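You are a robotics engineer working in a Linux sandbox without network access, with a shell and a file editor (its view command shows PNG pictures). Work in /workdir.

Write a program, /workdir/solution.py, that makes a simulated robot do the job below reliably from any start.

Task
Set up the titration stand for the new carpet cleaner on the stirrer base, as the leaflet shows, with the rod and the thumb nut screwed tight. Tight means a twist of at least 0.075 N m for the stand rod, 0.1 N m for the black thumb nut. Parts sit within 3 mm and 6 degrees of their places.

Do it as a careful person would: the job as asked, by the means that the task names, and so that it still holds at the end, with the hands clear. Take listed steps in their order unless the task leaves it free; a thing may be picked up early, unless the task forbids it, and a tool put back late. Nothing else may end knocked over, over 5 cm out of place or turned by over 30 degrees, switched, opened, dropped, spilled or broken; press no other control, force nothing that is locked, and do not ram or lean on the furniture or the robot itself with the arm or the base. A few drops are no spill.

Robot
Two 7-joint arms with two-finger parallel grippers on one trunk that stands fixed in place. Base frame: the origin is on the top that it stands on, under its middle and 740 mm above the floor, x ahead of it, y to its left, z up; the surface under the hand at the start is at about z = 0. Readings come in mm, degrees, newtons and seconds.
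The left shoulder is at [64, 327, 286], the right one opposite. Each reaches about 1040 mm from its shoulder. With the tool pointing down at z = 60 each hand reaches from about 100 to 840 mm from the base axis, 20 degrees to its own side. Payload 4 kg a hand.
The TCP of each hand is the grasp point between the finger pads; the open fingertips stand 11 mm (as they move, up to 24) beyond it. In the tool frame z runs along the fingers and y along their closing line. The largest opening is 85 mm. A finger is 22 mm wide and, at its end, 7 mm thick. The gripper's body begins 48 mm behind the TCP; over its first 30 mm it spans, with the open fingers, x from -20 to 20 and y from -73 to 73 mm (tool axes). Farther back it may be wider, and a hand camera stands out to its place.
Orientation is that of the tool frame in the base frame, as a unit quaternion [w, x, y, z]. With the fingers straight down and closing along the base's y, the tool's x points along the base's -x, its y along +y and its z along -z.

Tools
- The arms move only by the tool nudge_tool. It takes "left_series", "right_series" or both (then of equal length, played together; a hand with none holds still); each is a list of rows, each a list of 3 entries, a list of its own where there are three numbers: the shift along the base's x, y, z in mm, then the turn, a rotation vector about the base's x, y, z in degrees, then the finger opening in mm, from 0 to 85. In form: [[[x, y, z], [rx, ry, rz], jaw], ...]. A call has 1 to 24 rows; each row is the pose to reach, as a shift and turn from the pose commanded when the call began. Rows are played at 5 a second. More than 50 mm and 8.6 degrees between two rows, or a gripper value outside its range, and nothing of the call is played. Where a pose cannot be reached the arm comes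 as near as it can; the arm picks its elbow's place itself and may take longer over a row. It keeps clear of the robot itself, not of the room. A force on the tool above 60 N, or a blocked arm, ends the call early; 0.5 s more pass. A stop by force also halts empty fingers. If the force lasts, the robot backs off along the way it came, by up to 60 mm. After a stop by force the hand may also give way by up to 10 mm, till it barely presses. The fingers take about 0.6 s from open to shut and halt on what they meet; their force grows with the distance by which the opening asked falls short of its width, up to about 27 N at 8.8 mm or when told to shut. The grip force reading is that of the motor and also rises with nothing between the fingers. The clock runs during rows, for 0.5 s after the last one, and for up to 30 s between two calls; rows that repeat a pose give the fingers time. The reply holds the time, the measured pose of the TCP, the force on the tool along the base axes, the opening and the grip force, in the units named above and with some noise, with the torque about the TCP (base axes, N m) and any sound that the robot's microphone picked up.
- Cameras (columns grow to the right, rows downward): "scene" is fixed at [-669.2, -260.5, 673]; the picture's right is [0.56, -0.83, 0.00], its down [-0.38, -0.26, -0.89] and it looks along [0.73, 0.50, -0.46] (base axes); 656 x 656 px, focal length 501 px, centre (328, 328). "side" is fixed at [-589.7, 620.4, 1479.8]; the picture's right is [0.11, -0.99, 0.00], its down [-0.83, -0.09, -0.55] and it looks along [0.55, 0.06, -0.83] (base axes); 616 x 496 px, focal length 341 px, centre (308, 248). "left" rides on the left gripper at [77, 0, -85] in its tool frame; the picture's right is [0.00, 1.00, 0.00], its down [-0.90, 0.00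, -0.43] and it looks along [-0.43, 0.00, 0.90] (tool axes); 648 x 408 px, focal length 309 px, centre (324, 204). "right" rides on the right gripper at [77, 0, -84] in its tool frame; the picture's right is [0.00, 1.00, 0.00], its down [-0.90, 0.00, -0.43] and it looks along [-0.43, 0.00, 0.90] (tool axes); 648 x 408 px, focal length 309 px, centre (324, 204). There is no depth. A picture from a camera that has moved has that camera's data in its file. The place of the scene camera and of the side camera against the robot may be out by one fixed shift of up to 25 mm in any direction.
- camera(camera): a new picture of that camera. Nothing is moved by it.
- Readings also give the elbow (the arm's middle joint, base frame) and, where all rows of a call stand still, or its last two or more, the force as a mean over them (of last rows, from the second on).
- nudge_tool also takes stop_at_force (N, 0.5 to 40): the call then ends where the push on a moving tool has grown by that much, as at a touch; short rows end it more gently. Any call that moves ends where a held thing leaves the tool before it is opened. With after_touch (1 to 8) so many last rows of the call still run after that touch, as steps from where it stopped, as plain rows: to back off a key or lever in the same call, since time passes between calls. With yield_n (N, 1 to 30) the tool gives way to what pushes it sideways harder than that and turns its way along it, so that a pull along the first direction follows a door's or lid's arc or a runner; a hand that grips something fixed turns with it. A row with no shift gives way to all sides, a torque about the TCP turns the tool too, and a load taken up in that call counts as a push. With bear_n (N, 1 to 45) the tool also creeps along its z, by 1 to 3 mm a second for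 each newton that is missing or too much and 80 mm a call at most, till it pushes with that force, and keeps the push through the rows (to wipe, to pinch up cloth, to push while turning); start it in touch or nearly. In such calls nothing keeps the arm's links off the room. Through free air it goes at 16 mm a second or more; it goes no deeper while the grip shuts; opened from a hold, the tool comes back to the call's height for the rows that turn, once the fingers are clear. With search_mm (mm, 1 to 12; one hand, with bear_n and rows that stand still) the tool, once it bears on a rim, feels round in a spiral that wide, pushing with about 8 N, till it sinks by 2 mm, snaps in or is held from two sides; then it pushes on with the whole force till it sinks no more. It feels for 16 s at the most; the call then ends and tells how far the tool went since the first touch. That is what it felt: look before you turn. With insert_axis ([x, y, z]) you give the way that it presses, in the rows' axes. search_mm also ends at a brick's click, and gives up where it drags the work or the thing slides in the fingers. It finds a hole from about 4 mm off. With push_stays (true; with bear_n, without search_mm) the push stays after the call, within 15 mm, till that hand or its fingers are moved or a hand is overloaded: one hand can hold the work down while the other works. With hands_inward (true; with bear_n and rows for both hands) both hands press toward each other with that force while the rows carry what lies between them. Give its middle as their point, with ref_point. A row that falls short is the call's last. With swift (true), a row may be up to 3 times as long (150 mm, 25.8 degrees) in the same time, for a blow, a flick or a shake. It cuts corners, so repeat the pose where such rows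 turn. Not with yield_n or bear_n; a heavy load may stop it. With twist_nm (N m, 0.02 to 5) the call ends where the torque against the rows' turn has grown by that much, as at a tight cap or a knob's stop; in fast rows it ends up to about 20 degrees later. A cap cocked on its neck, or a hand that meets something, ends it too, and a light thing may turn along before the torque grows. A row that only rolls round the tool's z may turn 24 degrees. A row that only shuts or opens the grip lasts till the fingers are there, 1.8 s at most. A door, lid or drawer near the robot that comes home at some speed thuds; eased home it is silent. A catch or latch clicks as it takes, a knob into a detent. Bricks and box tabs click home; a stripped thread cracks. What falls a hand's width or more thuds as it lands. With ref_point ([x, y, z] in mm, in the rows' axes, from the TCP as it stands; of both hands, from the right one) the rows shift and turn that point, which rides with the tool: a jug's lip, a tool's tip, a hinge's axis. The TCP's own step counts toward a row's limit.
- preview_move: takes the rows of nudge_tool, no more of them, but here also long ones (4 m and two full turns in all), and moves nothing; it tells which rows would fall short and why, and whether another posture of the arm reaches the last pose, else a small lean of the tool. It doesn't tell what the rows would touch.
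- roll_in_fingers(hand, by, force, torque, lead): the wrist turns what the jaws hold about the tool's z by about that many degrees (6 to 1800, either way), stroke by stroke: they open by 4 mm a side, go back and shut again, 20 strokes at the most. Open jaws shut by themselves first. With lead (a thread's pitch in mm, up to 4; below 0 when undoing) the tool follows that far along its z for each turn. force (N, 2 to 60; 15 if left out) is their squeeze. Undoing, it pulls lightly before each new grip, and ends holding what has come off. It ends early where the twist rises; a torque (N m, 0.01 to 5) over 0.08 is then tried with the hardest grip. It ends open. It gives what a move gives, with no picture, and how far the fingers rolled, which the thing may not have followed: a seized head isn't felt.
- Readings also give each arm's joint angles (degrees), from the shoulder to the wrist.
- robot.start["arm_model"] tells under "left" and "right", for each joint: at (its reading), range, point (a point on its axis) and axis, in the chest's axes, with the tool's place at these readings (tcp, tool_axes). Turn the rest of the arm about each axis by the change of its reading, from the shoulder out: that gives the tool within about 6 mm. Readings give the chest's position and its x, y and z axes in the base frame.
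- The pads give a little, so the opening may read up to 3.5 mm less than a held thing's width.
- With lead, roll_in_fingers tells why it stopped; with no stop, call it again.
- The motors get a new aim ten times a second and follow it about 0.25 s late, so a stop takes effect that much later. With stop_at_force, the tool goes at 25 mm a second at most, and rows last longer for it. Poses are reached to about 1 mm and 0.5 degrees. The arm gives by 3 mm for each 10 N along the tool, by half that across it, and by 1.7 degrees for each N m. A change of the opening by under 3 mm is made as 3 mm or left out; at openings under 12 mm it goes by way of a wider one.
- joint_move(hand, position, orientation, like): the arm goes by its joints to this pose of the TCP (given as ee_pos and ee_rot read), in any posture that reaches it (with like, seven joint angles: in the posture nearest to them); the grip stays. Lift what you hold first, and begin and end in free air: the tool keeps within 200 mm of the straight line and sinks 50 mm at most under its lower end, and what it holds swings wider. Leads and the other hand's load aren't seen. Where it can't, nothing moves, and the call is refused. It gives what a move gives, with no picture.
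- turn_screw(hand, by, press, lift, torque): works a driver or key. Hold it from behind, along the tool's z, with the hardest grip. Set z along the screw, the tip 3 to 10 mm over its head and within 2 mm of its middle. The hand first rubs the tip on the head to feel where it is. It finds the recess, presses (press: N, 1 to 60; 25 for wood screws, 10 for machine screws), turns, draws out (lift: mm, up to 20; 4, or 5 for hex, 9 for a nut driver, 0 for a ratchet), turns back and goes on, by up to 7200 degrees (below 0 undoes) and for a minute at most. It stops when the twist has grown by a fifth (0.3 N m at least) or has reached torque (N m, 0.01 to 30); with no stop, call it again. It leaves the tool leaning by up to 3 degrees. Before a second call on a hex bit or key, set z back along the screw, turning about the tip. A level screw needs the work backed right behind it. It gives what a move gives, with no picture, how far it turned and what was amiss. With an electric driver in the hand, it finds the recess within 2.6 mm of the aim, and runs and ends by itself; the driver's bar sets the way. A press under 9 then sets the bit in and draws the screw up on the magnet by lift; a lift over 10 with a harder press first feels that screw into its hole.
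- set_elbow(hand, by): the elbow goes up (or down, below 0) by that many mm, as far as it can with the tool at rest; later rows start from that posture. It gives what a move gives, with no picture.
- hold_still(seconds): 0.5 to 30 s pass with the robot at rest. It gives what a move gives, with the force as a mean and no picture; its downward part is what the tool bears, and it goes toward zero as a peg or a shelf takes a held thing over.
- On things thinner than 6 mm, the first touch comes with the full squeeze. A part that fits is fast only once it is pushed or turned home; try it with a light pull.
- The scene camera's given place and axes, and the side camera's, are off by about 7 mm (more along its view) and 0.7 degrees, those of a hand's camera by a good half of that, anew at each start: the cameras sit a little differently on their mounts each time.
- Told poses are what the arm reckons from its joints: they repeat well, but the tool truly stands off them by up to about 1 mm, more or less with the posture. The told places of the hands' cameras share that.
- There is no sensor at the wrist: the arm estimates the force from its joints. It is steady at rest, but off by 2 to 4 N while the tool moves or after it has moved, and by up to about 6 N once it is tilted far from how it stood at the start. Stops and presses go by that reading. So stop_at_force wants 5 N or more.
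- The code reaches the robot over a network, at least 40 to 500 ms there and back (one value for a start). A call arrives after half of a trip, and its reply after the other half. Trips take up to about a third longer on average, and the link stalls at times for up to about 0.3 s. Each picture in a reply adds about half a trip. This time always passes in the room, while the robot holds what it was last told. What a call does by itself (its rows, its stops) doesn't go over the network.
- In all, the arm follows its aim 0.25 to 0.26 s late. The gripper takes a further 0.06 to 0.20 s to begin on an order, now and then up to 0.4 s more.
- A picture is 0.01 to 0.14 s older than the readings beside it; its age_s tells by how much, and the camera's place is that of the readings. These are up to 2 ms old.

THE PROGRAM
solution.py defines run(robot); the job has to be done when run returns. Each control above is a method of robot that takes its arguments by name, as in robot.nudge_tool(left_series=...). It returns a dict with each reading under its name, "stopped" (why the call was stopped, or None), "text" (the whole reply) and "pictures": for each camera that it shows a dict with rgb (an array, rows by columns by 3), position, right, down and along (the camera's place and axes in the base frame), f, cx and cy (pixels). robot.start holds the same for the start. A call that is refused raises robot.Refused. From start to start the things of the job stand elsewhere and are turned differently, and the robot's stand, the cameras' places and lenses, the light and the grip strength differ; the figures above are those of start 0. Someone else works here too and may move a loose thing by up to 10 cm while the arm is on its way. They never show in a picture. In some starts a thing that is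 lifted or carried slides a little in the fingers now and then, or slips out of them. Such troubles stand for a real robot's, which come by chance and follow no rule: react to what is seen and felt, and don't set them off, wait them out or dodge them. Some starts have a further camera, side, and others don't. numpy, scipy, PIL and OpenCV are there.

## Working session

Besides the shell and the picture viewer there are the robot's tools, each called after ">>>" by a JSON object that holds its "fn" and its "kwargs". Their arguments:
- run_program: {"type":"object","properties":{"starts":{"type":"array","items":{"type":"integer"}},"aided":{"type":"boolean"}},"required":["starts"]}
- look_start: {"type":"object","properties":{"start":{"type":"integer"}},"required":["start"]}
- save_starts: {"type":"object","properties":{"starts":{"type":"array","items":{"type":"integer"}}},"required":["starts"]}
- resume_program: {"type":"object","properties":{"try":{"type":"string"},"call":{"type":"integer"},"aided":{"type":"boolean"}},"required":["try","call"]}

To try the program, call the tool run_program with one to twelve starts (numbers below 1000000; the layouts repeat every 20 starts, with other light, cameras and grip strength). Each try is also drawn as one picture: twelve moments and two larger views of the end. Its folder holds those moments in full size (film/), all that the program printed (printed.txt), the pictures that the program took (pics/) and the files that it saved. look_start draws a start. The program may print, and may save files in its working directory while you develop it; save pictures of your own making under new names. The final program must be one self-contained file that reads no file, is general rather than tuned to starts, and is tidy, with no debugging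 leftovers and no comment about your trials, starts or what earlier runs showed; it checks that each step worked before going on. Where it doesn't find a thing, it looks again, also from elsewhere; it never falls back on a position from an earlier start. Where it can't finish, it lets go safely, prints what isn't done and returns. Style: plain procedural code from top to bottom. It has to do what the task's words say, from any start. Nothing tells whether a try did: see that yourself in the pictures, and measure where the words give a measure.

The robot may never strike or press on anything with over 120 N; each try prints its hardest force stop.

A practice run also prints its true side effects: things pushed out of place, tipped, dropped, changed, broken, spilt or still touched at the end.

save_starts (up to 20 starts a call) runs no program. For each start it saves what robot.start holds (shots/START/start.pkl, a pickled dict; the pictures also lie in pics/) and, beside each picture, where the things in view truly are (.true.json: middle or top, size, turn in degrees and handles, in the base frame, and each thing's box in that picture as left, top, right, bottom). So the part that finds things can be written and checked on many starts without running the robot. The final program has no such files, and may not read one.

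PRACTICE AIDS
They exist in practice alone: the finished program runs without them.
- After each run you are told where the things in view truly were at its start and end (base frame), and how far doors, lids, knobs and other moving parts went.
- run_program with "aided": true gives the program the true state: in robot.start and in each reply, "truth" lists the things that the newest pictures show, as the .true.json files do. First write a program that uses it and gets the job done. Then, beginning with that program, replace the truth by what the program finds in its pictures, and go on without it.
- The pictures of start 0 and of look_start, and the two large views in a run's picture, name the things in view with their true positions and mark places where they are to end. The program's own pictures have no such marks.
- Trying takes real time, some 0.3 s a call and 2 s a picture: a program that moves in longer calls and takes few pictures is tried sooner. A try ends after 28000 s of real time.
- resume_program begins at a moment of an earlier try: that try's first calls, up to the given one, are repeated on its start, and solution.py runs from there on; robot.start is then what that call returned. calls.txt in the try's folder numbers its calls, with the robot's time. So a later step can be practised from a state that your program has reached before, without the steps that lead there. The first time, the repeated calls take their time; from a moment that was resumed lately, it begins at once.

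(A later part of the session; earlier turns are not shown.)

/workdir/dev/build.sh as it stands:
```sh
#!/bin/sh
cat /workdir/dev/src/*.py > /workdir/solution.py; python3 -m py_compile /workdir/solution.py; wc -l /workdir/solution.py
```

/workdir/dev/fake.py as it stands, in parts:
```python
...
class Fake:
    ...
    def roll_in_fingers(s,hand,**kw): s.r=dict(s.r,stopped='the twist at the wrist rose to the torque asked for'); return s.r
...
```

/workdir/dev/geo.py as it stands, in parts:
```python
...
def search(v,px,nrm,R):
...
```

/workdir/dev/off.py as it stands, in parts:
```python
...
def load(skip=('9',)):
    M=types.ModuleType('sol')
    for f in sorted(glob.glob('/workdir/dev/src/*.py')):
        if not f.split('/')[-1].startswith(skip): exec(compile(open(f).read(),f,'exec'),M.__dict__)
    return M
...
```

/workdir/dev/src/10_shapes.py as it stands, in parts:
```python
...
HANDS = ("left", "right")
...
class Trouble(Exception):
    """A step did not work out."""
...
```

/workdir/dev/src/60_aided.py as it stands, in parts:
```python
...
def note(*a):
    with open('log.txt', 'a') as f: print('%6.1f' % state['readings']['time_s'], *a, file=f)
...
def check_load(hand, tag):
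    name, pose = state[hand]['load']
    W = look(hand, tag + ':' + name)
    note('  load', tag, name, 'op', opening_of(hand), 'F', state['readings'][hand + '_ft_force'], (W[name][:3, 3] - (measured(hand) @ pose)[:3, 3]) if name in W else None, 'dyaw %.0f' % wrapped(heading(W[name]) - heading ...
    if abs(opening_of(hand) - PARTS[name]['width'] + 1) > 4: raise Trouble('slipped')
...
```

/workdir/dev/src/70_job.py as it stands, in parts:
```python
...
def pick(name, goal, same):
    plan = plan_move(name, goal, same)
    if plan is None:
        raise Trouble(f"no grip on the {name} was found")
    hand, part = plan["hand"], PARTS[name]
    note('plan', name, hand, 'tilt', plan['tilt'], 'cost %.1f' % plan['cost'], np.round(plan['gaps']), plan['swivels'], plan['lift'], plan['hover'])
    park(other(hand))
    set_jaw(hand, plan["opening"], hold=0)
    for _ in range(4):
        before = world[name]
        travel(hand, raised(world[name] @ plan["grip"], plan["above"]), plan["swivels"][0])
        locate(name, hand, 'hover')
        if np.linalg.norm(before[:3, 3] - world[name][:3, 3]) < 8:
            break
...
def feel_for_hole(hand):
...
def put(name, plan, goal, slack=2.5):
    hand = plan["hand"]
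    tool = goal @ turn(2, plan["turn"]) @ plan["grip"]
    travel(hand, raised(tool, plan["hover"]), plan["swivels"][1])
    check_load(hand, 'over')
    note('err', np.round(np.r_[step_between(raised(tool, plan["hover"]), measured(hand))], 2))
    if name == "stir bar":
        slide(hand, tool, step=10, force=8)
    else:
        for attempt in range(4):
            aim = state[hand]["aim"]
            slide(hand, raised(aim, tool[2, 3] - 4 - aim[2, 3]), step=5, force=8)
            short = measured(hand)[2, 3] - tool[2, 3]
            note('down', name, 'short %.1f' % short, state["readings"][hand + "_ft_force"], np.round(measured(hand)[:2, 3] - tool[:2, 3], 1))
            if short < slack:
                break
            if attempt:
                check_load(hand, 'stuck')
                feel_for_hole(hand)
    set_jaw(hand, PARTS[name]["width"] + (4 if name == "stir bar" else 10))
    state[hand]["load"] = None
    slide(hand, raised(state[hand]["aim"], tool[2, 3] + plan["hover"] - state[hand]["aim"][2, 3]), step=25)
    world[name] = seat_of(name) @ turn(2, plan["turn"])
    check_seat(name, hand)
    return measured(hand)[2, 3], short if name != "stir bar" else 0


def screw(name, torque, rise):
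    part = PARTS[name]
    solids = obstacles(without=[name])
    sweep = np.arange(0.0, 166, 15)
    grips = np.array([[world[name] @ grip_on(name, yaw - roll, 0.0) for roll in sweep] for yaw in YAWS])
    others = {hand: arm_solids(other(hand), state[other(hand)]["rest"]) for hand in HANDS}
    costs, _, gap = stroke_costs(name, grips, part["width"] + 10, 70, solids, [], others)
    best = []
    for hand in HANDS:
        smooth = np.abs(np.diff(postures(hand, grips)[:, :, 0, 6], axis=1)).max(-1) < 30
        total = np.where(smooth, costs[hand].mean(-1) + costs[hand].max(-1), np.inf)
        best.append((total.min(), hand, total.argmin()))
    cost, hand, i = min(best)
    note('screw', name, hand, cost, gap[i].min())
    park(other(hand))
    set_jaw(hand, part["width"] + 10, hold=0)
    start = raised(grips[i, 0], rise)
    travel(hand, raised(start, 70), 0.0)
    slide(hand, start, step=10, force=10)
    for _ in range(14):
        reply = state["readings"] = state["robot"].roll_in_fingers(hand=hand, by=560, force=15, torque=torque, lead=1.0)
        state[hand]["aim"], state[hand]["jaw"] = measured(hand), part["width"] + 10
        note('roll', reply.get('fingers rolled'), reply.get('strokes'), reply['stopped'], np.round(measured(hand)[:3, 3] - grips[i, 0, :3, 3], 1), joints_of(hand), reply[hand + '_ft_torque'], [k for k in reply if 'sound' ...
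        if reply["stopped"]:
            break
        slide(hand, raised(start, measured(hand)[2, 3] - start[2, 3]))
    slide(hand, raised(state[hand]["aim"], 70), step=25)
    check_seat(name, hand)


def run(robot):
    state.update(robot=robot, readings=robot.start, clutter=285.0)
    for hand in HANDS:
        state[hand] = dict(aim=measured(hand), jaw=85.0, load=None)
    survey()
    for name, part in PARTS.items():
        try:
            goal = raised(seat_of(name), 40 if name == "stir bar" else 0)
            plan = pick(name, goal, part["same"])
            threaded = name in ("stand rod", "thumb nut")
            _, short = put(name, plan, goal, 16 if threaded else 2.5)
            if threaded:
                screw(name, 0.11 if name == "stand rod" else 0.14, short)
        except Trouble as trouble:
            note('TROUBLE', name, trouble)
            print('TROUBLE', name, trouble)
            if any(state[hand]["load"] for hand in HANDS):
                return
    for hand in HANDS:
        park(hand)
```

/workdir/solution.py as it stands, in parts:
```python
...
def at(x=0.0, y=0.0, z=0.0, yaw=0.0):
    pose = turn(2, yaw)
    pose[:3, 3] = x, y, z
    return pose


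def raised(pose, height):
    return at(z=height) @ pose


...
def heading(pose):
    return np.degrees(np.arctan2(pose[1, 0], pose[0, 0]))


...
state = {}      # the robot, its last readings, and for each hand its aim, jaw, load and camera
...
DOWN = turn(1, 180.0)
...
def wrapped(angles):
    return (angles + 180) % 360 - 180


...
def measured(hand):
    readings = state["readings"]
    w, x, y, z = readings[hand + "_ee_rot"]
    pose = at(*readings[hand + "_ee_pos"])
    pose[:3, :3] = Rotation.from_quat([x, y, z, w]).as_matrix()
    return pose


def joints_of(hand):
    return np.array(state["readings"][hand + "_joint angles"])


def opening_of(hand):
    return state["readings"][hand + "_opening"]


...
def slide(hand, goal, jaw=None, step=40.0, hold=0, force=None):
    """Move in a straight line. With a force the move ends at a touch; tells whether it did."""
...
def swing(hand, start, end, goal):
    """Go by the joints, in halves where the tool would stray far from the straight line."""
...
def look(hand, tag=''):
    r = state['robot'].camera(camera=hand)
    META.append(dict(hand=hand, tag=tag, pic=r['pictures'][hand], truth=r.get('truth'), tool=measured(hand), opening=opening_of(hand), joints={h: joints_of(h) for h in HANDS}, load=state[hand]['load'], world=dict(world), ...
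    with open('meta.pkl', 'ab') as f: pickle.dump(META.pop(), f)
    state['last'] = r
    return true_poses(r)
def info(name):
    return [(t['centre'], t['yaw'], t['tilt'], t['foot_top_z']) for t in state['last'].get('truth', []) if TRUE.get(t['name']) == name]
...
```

>>> {"fn": "resume_program", "kwargs": {"try": "017_start5", "call": 78, "aided": true}}

```text
start 5: the program ran to its end; ended at 203 s after 1 calls; force stops 0; side effects: none; picture: runs/018_start5/film.png
truly, at the start (base frame, mm): titration beaker middle [458.0, 469.0, 41.0], turned -128.0 degrees; large stir bar middle [627.0, 311.0, 4.0], turned 52.0 degrees; long red spacer middle [521.0, 170.0, 41.0], turned 73.0 degrees; short black spacer middle [437.0, 574.0, 25.0], turned 67.0 degrees; electrode head middle [664.0, 470.0, 10.0], turned 159.0 degrees; plug-head pH electrode middle [184.0, -35.0, 77.0], turned -135.0 degrees; temperature probe middle [149.0, -71.0, 78.0], turned -135.0 degrees; short burette middle [258.0, 32.0, 140.0], turned -135.0 degrees; burette arm middle [370.0, 18.0, 6.0], turned -146.0 degrees; burette funnel middle [219.0, 0.0, 98.0], turned -135.0 degrees; green cleaner vial middle [252.0, 428.0, 33.0], turned 156.0 degrees; yellow cleaner vial middle [563.0, 356.0, 33.0], turned -151.0 degrees; stand rod middle [290.0, 71.0, 98.0], turned -135.0 degrees; black thumb nut middle [205.0, 247.0, 10.0], turned 176.0 degrees; titration stirrer base middle [363.0, 210.0, 75.0], turned -135.0 degrees; leaflet middle [700.0, 113.0, 133.0], turned -135.0 degrees
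truly, at the end (base frame, mm): titration beaker middle [458.0, 469.0, 41.0], turned -128.0 degrees; large stir bar middle [627.0, 311.0, 4.0], turned 52.0 degrees; long red spacer middle [521.0, 170.0, 41.0], turned 73.0 degrees; short black spacer middle [437.0, 574.0, 25.0], turned 67.0 degrees; electrode head middle [664.0, 470.0, 10.0], turned 159.0 degrees; plug-head pH electrode middle [184.0, -35.0, 77.0], turned -135.0 degrees; temperature probe middle [149.0, -71.0, 78.0], turned -135.0 degrees; short burette middle [258.0, 32.0, 140.0], turned -135.0 degrees; burette arm middle [370.0, 18.0, 6.0], turned -146.0 degrees; burette funnel middle [219.0, 0.0, 98.0], turned -135.0 degrees; green cleaner vial middle [252.0, 428.0, 33.0], turned 156.0 degrees; yellow cleaner vial middle [563.0, 356.0, 33.0], turned -151.0 degrees; stand rod middle [417.0, 156.0, 141.0], turned 100.0 degrees; black thumb nut middle [205.0, 247.0, 10.0], turned 176.0 degrees; titration stirrer base middle [363.0, 210.0, 75.0], turned -135.0 degrees; leaflet middle [700.0, 113.0, 133.0], turned -135.0 degrees
truly, parts that move: light switch rocker turns from -7 (shut) to 7 (open) degrees: 7 at the start, 7 to 7 on the way, 7 at the end
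[[ -0.76  -0.65   0.   417.  ]
 [ -0.65   0.76   0.01 155.4 ]
 [ -0.01   0.    -1.   198.7 ]
 [  0.     0.     0.     1.  ]] 18.6
[[  1.    0.    0.  416.8]
 [  0.   -1.    0.  156.1]
 [  0.   -0.   -1.  199. ]
 [  0.    0.    0.    1. ]] [ 14.7  19.7 -14.8 104.7   6.3  56.3 -32.3]
```

```bash
cd /workdir; cat dev/src/*.py - > solution.py <<'E'
def run(robot):
    state.update(robot=robot, readings=robot.start, clutter=85.0)
    hand='left'
    state[hand] = dict(aim=measured(hand), jaw=22, load=None)
    start=at(417.6,155.6,200,180)@DOWN
    try: slide(hand, raised(start, measured(hand)[2, 3] - start[2, 3]))
    except Trouble: print('T')
    print(state['readings']['text'][-700:])
    print(measured(hand), joints_of(hand))
E
python3 - <<'E'
import pickle,numpy as np
np.set_printoptions(precision=2,suppress=True)
f=open('/workdir/runs/017_start5/meta.pkl','rb'); L=[]
try:
    while 1: L.append(pickle.load(f))
except EOFError: pass
for m in L:
    if 150<m['t']<222: print(m['tag'],m['t'],m['tool'],m['joints'])
E
sed -n 72,79p runs/017_start5/calls.txt
```

```text
seat:stand rod 153.4 [[  0.86  -0.5    0.   416.8 ]
 [ -0.5   -0.86   0.   155.8 ]
 [ -0.    -0.    -1.   286.2 ]
 [  0.     0.     0.     1.  ]] {'left': array([24.6, 13.6, -1.6, 94.8,  0.5, 71.6,  3.9]), 'right': array([25.5, -6.1,  0.7, 95.2,  0. , 90.9,  0.4])}
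hover:temperature probe 219.8 [[ -0.   -1.    0.  149. ]
 [ -1.    0.    0.  -71.2]
 [ -0.    0.   -1.  198.9]
 [  0.    0.    0.    1. ]] {'left': array([ 77.7,  20.6,   0.6, 102.5,  -0.3,  57. ,  13.2]), 'right': array([25.4, -6.1,  0.6, 95.2,  0. , 90.9,  0.4])}
low:temperature probe 220.8 [[ -0.   -1.    0.  148.7]
 [ -1.    0.    0.  -71.1]
 [ -0.    0.   -1.  179.2]
 [  0.    0.    0.    1. ]] {'left': array([ 77.6,  22.1,   0.4, 104.4,  -0.2,  53.5,  13. ]), 'right': array([25.4, -6.1,  0.6, 95.2,  0. , 90.9,  0.4])}
72 152.0 s nudge_tool
73 153.4 s nudge_tool
74 153.5 s camera
75 154.4 s nudge_tool
76 159.7 s joint_move
77 163.0 s nudge_tool
78 198.9 s roll_in_fingers
79 203.2 s nudge_tool
```

>>> {"fn": "resume_program", "kwargs": {"try": "017_start5", "call": 79, "aided": true}}

```text
start 5: the program ran to its end; ended at 204 s after 1 calls; force stops 0; side effects: none; picture: runs/019_start5/film.png
truly, at the start (base frame, mm): titration beaker middle [458.0, 469.0, 41.0], turned -128.0 degrees; large stir bar middle [627.0, 311.0, 4.0], turned 52.0 degrees; long red spacer middle [521.0, 170.0, 41.0], turned 73.0 degrees; short black spacer middle [437.0, 574.0, 25.0], turned 67.0 degrees; electrode head middle [664.0, 470.0, 10.0], turned 159.0 degrees; plug-head pH electrode middle [184.0, -35.0, 77.0], turned -135.0 degrees; temperature probe middle [149.0, -71.0, 78.0], turned -135.0 degrees; short burette middle [258.0, 32.0, 140.0], turned -135.0 degrees; burette arm middle [370.0, 18.0, 6.0], turned -146.0 degrees; burette funnel middle [219.0, 0.0, 98.0], turned -135.0 degrees; green cleaner vial middle [252.0, 428.0, 33.0], turned 156.0 degrees; yellow cleaner vial middle [563.0, 356.0, 33.0], turned -151.0 degrees; stand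 rod middle [290.0, 71.0, 98.0], turned -135.0 degrees; black thumb nut middle [205.0, 247.0, 10.0], turned 176.0 degrees; titration stirrer base middle [363.0, 210.0, 75.0], turned -135.0 degrees; leaflet middle [700.0, 113.0, 133.0], turned -135.0 degrees
truly, at the end (base frame, mm): titration beaker middle [458.0, 469.0, 41.0], turned -128.0 degrees; long red spacer middle [521.0, 170.0, 41.0], turned 73.0 degrees; short black spacer middle [437.0, 574.0, 25.0], turned 67.0 degrees; electrode head middle [664.0, 470.0, 10.0], turned 159.0 degrees; plug-head pH electrode middle [184.0, -35.0, 77.0], turned -135.0 degrees; temperature probe middle [149.0, -71.0, 78.0], turned -135.0 degrees; short burette middle [258.0, 32.0, 140.0], turned -135.0 degrees; burette arm middle [370.0, 18.0, 6.0], turned -146.0 degrees; burette funnel middle [219.0, 0.0, 98.0], turned -135.0 degrees; green cleaner vial middle [252.0, 428.0, 33.0], turned 156.0 degrees; yellow cleaner vial middle [563.0, 356.0, 33.0], turned -151.0 degrees; stand rod middle [417.0, 156.0, 141.0], turned 100.0 degrees; black thumb nut middle [205.0, 247.0, 10.0], turned 176.0 degrees; titration stirrer base middle [363.0, 210.0, 75.0], turned -135.0 degrees; leaflet middle [700.0, 113.0, 133.0], turned -135.0 degrees; tissue box middle [198.0, -389.0, 85.0], turned -123.0 degrees
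T
eft_joint angles: [-11.5, 80.8, -121.4, 104.4, 71.8, 117.3, 175.4]
left_elbow: [463.0, 426.9, 359.0]
left hand out of reach, approached as far as the arm can: row 1 (row 1: joint 6, 7 at its end (1 is at the shoulder); short by 1.0 mm and 7.0 degrees)
right_ee_pos: [304.5, -215.3, 399.7]
right_ee_rot: [-0.001, 0.976, 0.218, 0.0]
right_ft_force: [-0.4, 1.6, -0.1]
right_ft_torque: [-0.32, -0.05, 0.07]
right_opening: 85.1
right_grasp_force: 0.1
right_joint angles: [25.5, -6.1, 0.6, 95.2, 0.0, 90.9, 0.4]
right_elbow: [22.0, -354.0, 704.0]
left joints allow a turn about the tool's z of: [0.0, -360.0]
chest position: [0.2, 0.0, 285.8]
chest axes: [[1.0, 0.0, 0.0], [0.0, 1.0, 0.0], [0.0, 0.0, 1.0]]
[[  0.09   1.     0.01 414.3 ]
 [  1.    -0.09  -0.   155.3 ]
 [  0.     0.01  -1.   198.4 ]
 [  0.     0.     0.     1.  ]] [ -11.5   80.8 -121.4  104.4   71.8  117.3  175.4]
```

```bash
cd /workdir; cat dev/src/*.py - > solution.py <<'E'
def run(robot):
    state.update(robot=robot, readings=robot.start, clutter=85.0)
    hand='left'
    state[hand] = dict(aim=measured(hand), jaw=22, load=None)
    start=measured(hand); q=joints_of(hand); print(q, state['readings']['time_s'])
    for by in (100,120,150,170,150,150):
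        r=state['readings']=robot.roll_in_fingers(hand=hand,by=by,force=15,torque=0.11,lead=1.0)
        print(by,r['time_s'],r['fingers rolled'],r['strokes'],'net %.0f'%wrapped(heading(start)-heading(measured(hand))),measured(hand)[:3,3]-start[:3,3],joints_of(hand),r['stopped'],opening_of(hand))
        goal=raised(start,measured(hand)[2,3]-start[2,3])
        swing(hand,joints_of(hand),q,goal) if by==150 else slide(hand,goal) if state[hand].update(aim=measured(hand)) is None else 0
        print('   back',state['readings']['time_s'],joints_of(hand), look(hand).get('stand')[:2,3], info('stand rod'))
E
```

```text
(no output)
```

>>> {"fn": "resume_program", "kwargs": {"try": "017_start5", "call": 77, "aided": true}}

```text
start 5: the program ran to its end; ended at 249 s after 18 calls; force stops 0; side effects: none; picture: runs/020_start5/film.png
truly, at the start (base frame, mm): titration beaker middle [458.0, 469.0, 41.0], turned -128.0 degrees; large stir bar middle [627.0, 311.0, 4.0], turned 52.0 degrees; long red spacer middle [521.0, 170.0, 41.0], turned 73.0 degrees; short black spacer middle [437.0, 574.0, 25.0], turned 67.0 degrees; electrode head middle [664.0, 470.0, 10.0], turned 159.0 degrees; plug-head pH electrode middle [184.0, -35.0, 77.0], turned -135.0 degrees; temperature probe middle [149.0, -71.0, 78.0], turned -135.0 degrees; short burette middle [258.0, 32.0, 140.0], turned -135.0 degrees; burette arm middle [370.0, 18.0, 6.0], turned -146.0 degrees; burette funnel middle [219.0, 0.0, 98.0], turned -135.0 degrees; green cleaner vial middle [252.0, 428.0, 33.0], turned 156.0 degrees; yellow cleaner vial middle [563.0, 356.0, 33.0], turned -151.0 degrees; stand rod middle [290.0, 71.0, 98.0], turned -135.0 degrees; black thumb nut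 middle [205.0, 247.0, 10.0], turned 176.0 degrees; titration stirrer base middle [363.0, 210.0, 75.0], turned -135.0 degrees; leaflet middle [700.0, 113.0, 133.0], turned -135.0 degrees
truly, at the end (base frame, mm): titration beaker middle [458.0, 469.0, 41.0], turned -128.0 degrees; long red spacer middle [521.0, 170.0, 41.0], turned 73.0 degrees; short black spacer middle [437.0, 574.0, 25.0], turned 67.0 degrees; electrode head middle [664.0, 470.0, 10.0], turned 159.0 degrees; plug-head pH electrode middle [184.0, -35.0, 77.0], turned -135.0 degrees; temperature probe middle [149.0, -71.0, 78.0], turned -135.0 degrees; short burette middle [258.0, 32.0, 140.0], turned -135.0 degrees; burette arm middle [370.0, 18.0, 6.0], turned -146.0 degrees; burette funnel middle [219.0, 0.0, 98.0], turned -135.0 degrees; green cleaner vial middle [252.0, 428.0, 33.0], turned 156.0 degrees; yellow cleaner vial middle [563.0, 356.0, 33.0], turned -151.0 degrees; stand rod middle [417.0, 156.0, 140.0], turned 179.0 degrees; black thumb nut middle [205.0, 247.0, 10.0], turned 176.0 degrees; titration stirrer base middle [363.0, 210.0, 75.0], turned -135.0 degrees; leaflet middle [700.0, 113.0, 133.0], turned -135.0 degrees; tissue box middle [198.0, -389.0, 85.0], turned -123.0 degrees
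truly, parts that move: light switch rocker turns from -7 (shut) to 7 (open) degrees: 7 at the start, 7 to 7 on the way, 7 at the end
[ 27.2  18.8   2.  104.9  -1.   56.3 -84.9] 163.0
100 170.7 100.0 2 net 100 [-0.2 -0.4 -0.3] [ 11.5  20.3 -19.  104.2   7.8  56.9   6.4] None 18.6
   back 173.7 [ 27.9  18.7   3.  105.1  -1.3  56.2 -84.7] [367.6 205.4] [([417.0, 156.0, 142.0], -160.0, 0, [51.0, 234.0])]
120 181.9 120.0 2 net 120 [-0.5 -0.1 -1.1] [  9.   20.8 -22.5 104.2   9.4  56.9  24.4] None 18.6
   back 185.5 [ 28.6  18.9   3.8 104.9  -1.7  56.3 -84. ] [367.6 205.4] [([417.0, 156.0, 142.0], 80.0, 0, [51.0, 234.0])]
150 194.4 150.0 2 net 150 [-0.5 -0.6 -1.1] [  4.6  21.7 -28.6 104.2  12.1  57.1  51.9] None 18.6
   back 202.1 [ 27.7  18.8   2.7 105.1  -1.4  55.9 -84.2] [367.6 205.4] [([417.0, 156.0, 142.0], -71.0, 0, [50.0, 233.0])]
170 211.0 170.0 2 net 170 [-0.2  0.1 -1.9] [  1.9  22.4 -32.3 104.2  14.1  57.4  70.1] None 18.6
   back 215.8 [ 29.9  18.8   5.7 105.2  -2.4  56.1 -83.7] [367.6 205.4] [([417.0, 156.0, 141.0], 119.0, 0, [50.0, 233.0])]
150 224.6 150.0 2 net 150 [-0.4 -0.8 -1.8] [  5.9  21.5 -26.9 104.2  11.4  57.   52.4] None 18.6
   back 232.3 [ 27.3  18.9   2.2 104.9  -0.9  56.2 -84.9] [367.6 205.4] [([417.0, 156.0, 141.0], -31.0, 0, [49.0, 232.0])]
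150 241.1 150.0 2 net 150 [-0.5 -0.6 -1.8] [  5.   21.7 -28.1 104.2  12.1  57.   52.1] None 18.6
   back 248.8 [ 28.4  18.9   3.5 105.1  -1.4  56.1 -84.5] [367.6 205.4] [([417.0, 156.0, 140.0], 179.0, 0, [49.0, 232.0])]
```

```bash
cd /workdir; grep -e MOVED -e slipped runs/017_start*/log.txt; grep -h "load over" runs/017_start*/log.txt | sed 's/F \[[^]]*\]//' | awk '{print}' | python3 -c "
import sys,re
for l in sys.stdin:
    m=re.search(r'\[([^]]*)\] dyaw (\S+) \[\(\[.*\], (\S+), (\S+), \[',l)
    if not m: print(l[:150]); continue
    v=[float(x) for x in m.group(1).split()]
    if max(map(abs,v))>1.3 or abs(float(m.group(2)))>2 or int(m.group(4))>0: print(l[:170].strip())
"; grep -h "load over" runs/017_start*/log.txt | wc -l; grep -h " err " runs/017_start*/log.txt | sed 's/.*\[//; s/\]//' | python3 -c "
import sys,numpy as np
A=np.loadtxt(sys.stdin); print(A.std(0).round(2),np.abs(A).max(0))"; tail -30 runs/017_start8/calls.txt | tr '\n' ';'
```

```text
runs/017_start9/log.txt: 388.2 MOVED LOW thumb nut
239.9   load over stir bar op 8.4  [ 0.74 -0.16 -1.1 ] dyaw 0 [([213.0, 77.0, 141.0], 45.0, 1, [137.0, 146.0])]
395.6   load over pH electrode op 17.6  [ 1.46  0.23 -0.31] dyaw 0 [([202.0, 111.0, 196.0], -132.0, 0, [129.0, 263.0])]
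252.2   load over long red spacer op 24.1  [ 0.91 -0.51 -0.  ] dyaw -0 [([386.0, -145.0, 287.0], 60.0, 1, [246.0, 328.0])]
505.9   load over thumb nut op 28.8  [ 0.47 -0.26 -0.3 ] dyaw 1 [([262.0, 34.0, 264.0], 63.0, 1, [253.0, 274.0])]
388.9   load over temperature probe op 13.6  [-1.54 -0.17  0.3 ] dyaw 0 [([179.0, 92.0, 232.0], 2.0, 0, [168.0, 296.0])]
633.3   load over thumb nut op 29.4  [-0.13 -0.33  0.8 ] dyaw -9 [([262.0, 35.0, 264.0], 128.0, 0, [254.0, 274.0])]
739.8   load over funnel op 35.6  [-1.13 -0.26  0.1 ] dyaw -0 [([210.0, 85.0, 328.0], -58.0, 1, [303.0, 352.0])]
338.8   load over burette op 11.9  [0.07 1.31 0.6 ] dyaw -0 [([357.0, 190.0, 255.0], -146.0, 0, [173.0, 337.0])]
408.1   load over thumb nut op 29.9  [-0.93  0.26 -0.2 ] dyaw -0 [([395.0, 133.0, 265.0], -56.0, 1, [255.0, 275.0])]
66
[0.34 0.33 0.31 0.13 0.14 0.12] [0.82 0.79 0.78 0.32 0.32 0.28]
300 766.2 s joint_move;301 770.2 s joint_move;302 773.7 s joint_move;303 774.1 s camera;304 778.4 s nudge_tool;305 780.0 s nudge_tool;306 781.5 s nudge_tool;307 782.0 s camera;308 786.0 s joint_move;309 790.4 s joint_move;310 794.8 s joint_move;311 796.3 s nudge_tool;312 804.8 s joint_move;313 805.2 s camera;314 807.4 s nudge_tool;315 807.9 s camera;316 810.8 s nudge_tool;317 813.5 s nudge_tool;318 814.0 s camera;319 816.3 s nudge_tool;320 816.7 s camera;321 825.3 s joint_move;322 826.9 s joint_move;323 827.4 s camera;324 831.7 s nudge_tool;325 833.6 s nudge_tool;326 835.2 s nudge_tool;327 835.7 s camera;328 837.5 s joint_move;329 840.8 s joint_move;
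```

```bash
cd /workdir; grep -B4 -A3 MOVED runs/017_start9/log.txt | cut -c1-200; python3 - <<'E'
p='/workdir/dev/src/70_job.py'; s=open(p).read()
a=s.index('    for _ in range(14):'); b=s.index('    slide(hand, raised(state[hand]["aim"], 70), step=25)')
s=s[:a]+'''    rolled = 0.0
    while rolled < 360 * (rise + 4):
        reply = state["readings"] = state["robot"].roll_in_fingers(hand=hand, by=STROKE, force=15, torque=torque, lead=1.0)
        state[hand]["aim"], state[hand]["jaw"] = measured(hand), part["width"] + 10
        rolled += reply["fingers rolled"]
        if reply["stopped"] or abs(reply["fingers rolled"] - STROKE) > 2:
            note('roll', rolled, reply.get('fingers rolled'), reply.get('strokes'), reply['stopped'], np.round(measured(hand)[:3, 3] - grips[i, 0, :3, 3], 1), reply[hand + '_ft_torque'], [(k, reply[k]) for k in reply if 'sound' in k or 'heard' in k])
        if reply["stopped"]:
            break
        slide(hand, raised(start, -min(rolled / 360, rise + 1)))
'''+s[b:]
s=s.replace("def screw(","STROKE = 150\n\n\ndef screw(").replace("sweep = np.arange(0.0, 166, 15)","sweep = np.arange(0.0, STROKE + 1, 15)")
s=s.replace('''            print('TROUBLE', name, trouble)
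            if any(state[hand]["load"] for hand in HANDS):
                return
''','''            print('TROUBLE', name, trouble)
            note(state["readings"]["text"])
            if 'no grip' not in str(trouble):
                return
''')
s=s.replace('''                check_load(hand, 'stuck')
                feel_for_hole(hand)''','''                check_load(hand, 'stuck')
                note(info('burette'))
                if attempt == 2:
                    raise Trouble('stuck')
                feel_for_hole(hand)''')
s=s.replace("plan['swivels'], plan['lift']","np.array(plan['swivels']), plan['lift']")
open(p,'w').write(s)
E
dev/build.sh
```

```text
 370.9 down burette arm short -4.3 [0.4, 0.3, -1.0] [ 0.2 -0.1]
 373.9 SEAT burette arm [ -1.71   1.37 -58.  ] yaw 0 [([378.0, 163.0, 156.0], -146.0, 14, [137.0, 174.0])]
 373.9 plan thumb nut right tilt 0.0 cost 3.9 [52.  7.] (np.float64(0.0), np.float64(0.0)) 100.0 47.0
 388.2   shifted thumb nut [-46.  42.   0.] [([114.0, 182.0, 10.0], -126.0, 0, [0.0, 20.0])]
 388.2 MOVED LOW thumb nut
 389.7 plan thumb nut right tilt 0.0 cost 4.8 [24.  7.] (np.float64(0.0), np.float64(0.0)) 100.0 47.0
 398.3   load gripped thumb nut op 29.9 F [-1.8, 2.3, 2.0] [ 1.  0. -0.] dyaw 0 [([115.0, 182.0, 10.0], -126.0, 0, [0.0, 20.0])]
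 400.4   load lifted thumb nut op 29.9 F [-2.1, 0.9, -0.4] [ 0.4 -0.2 -0.2] dyaw 0 [([114.0, 182.0, 111.0], -126.0, 0, [101.0, 121.0])]
795 /workdir/solution.py
```

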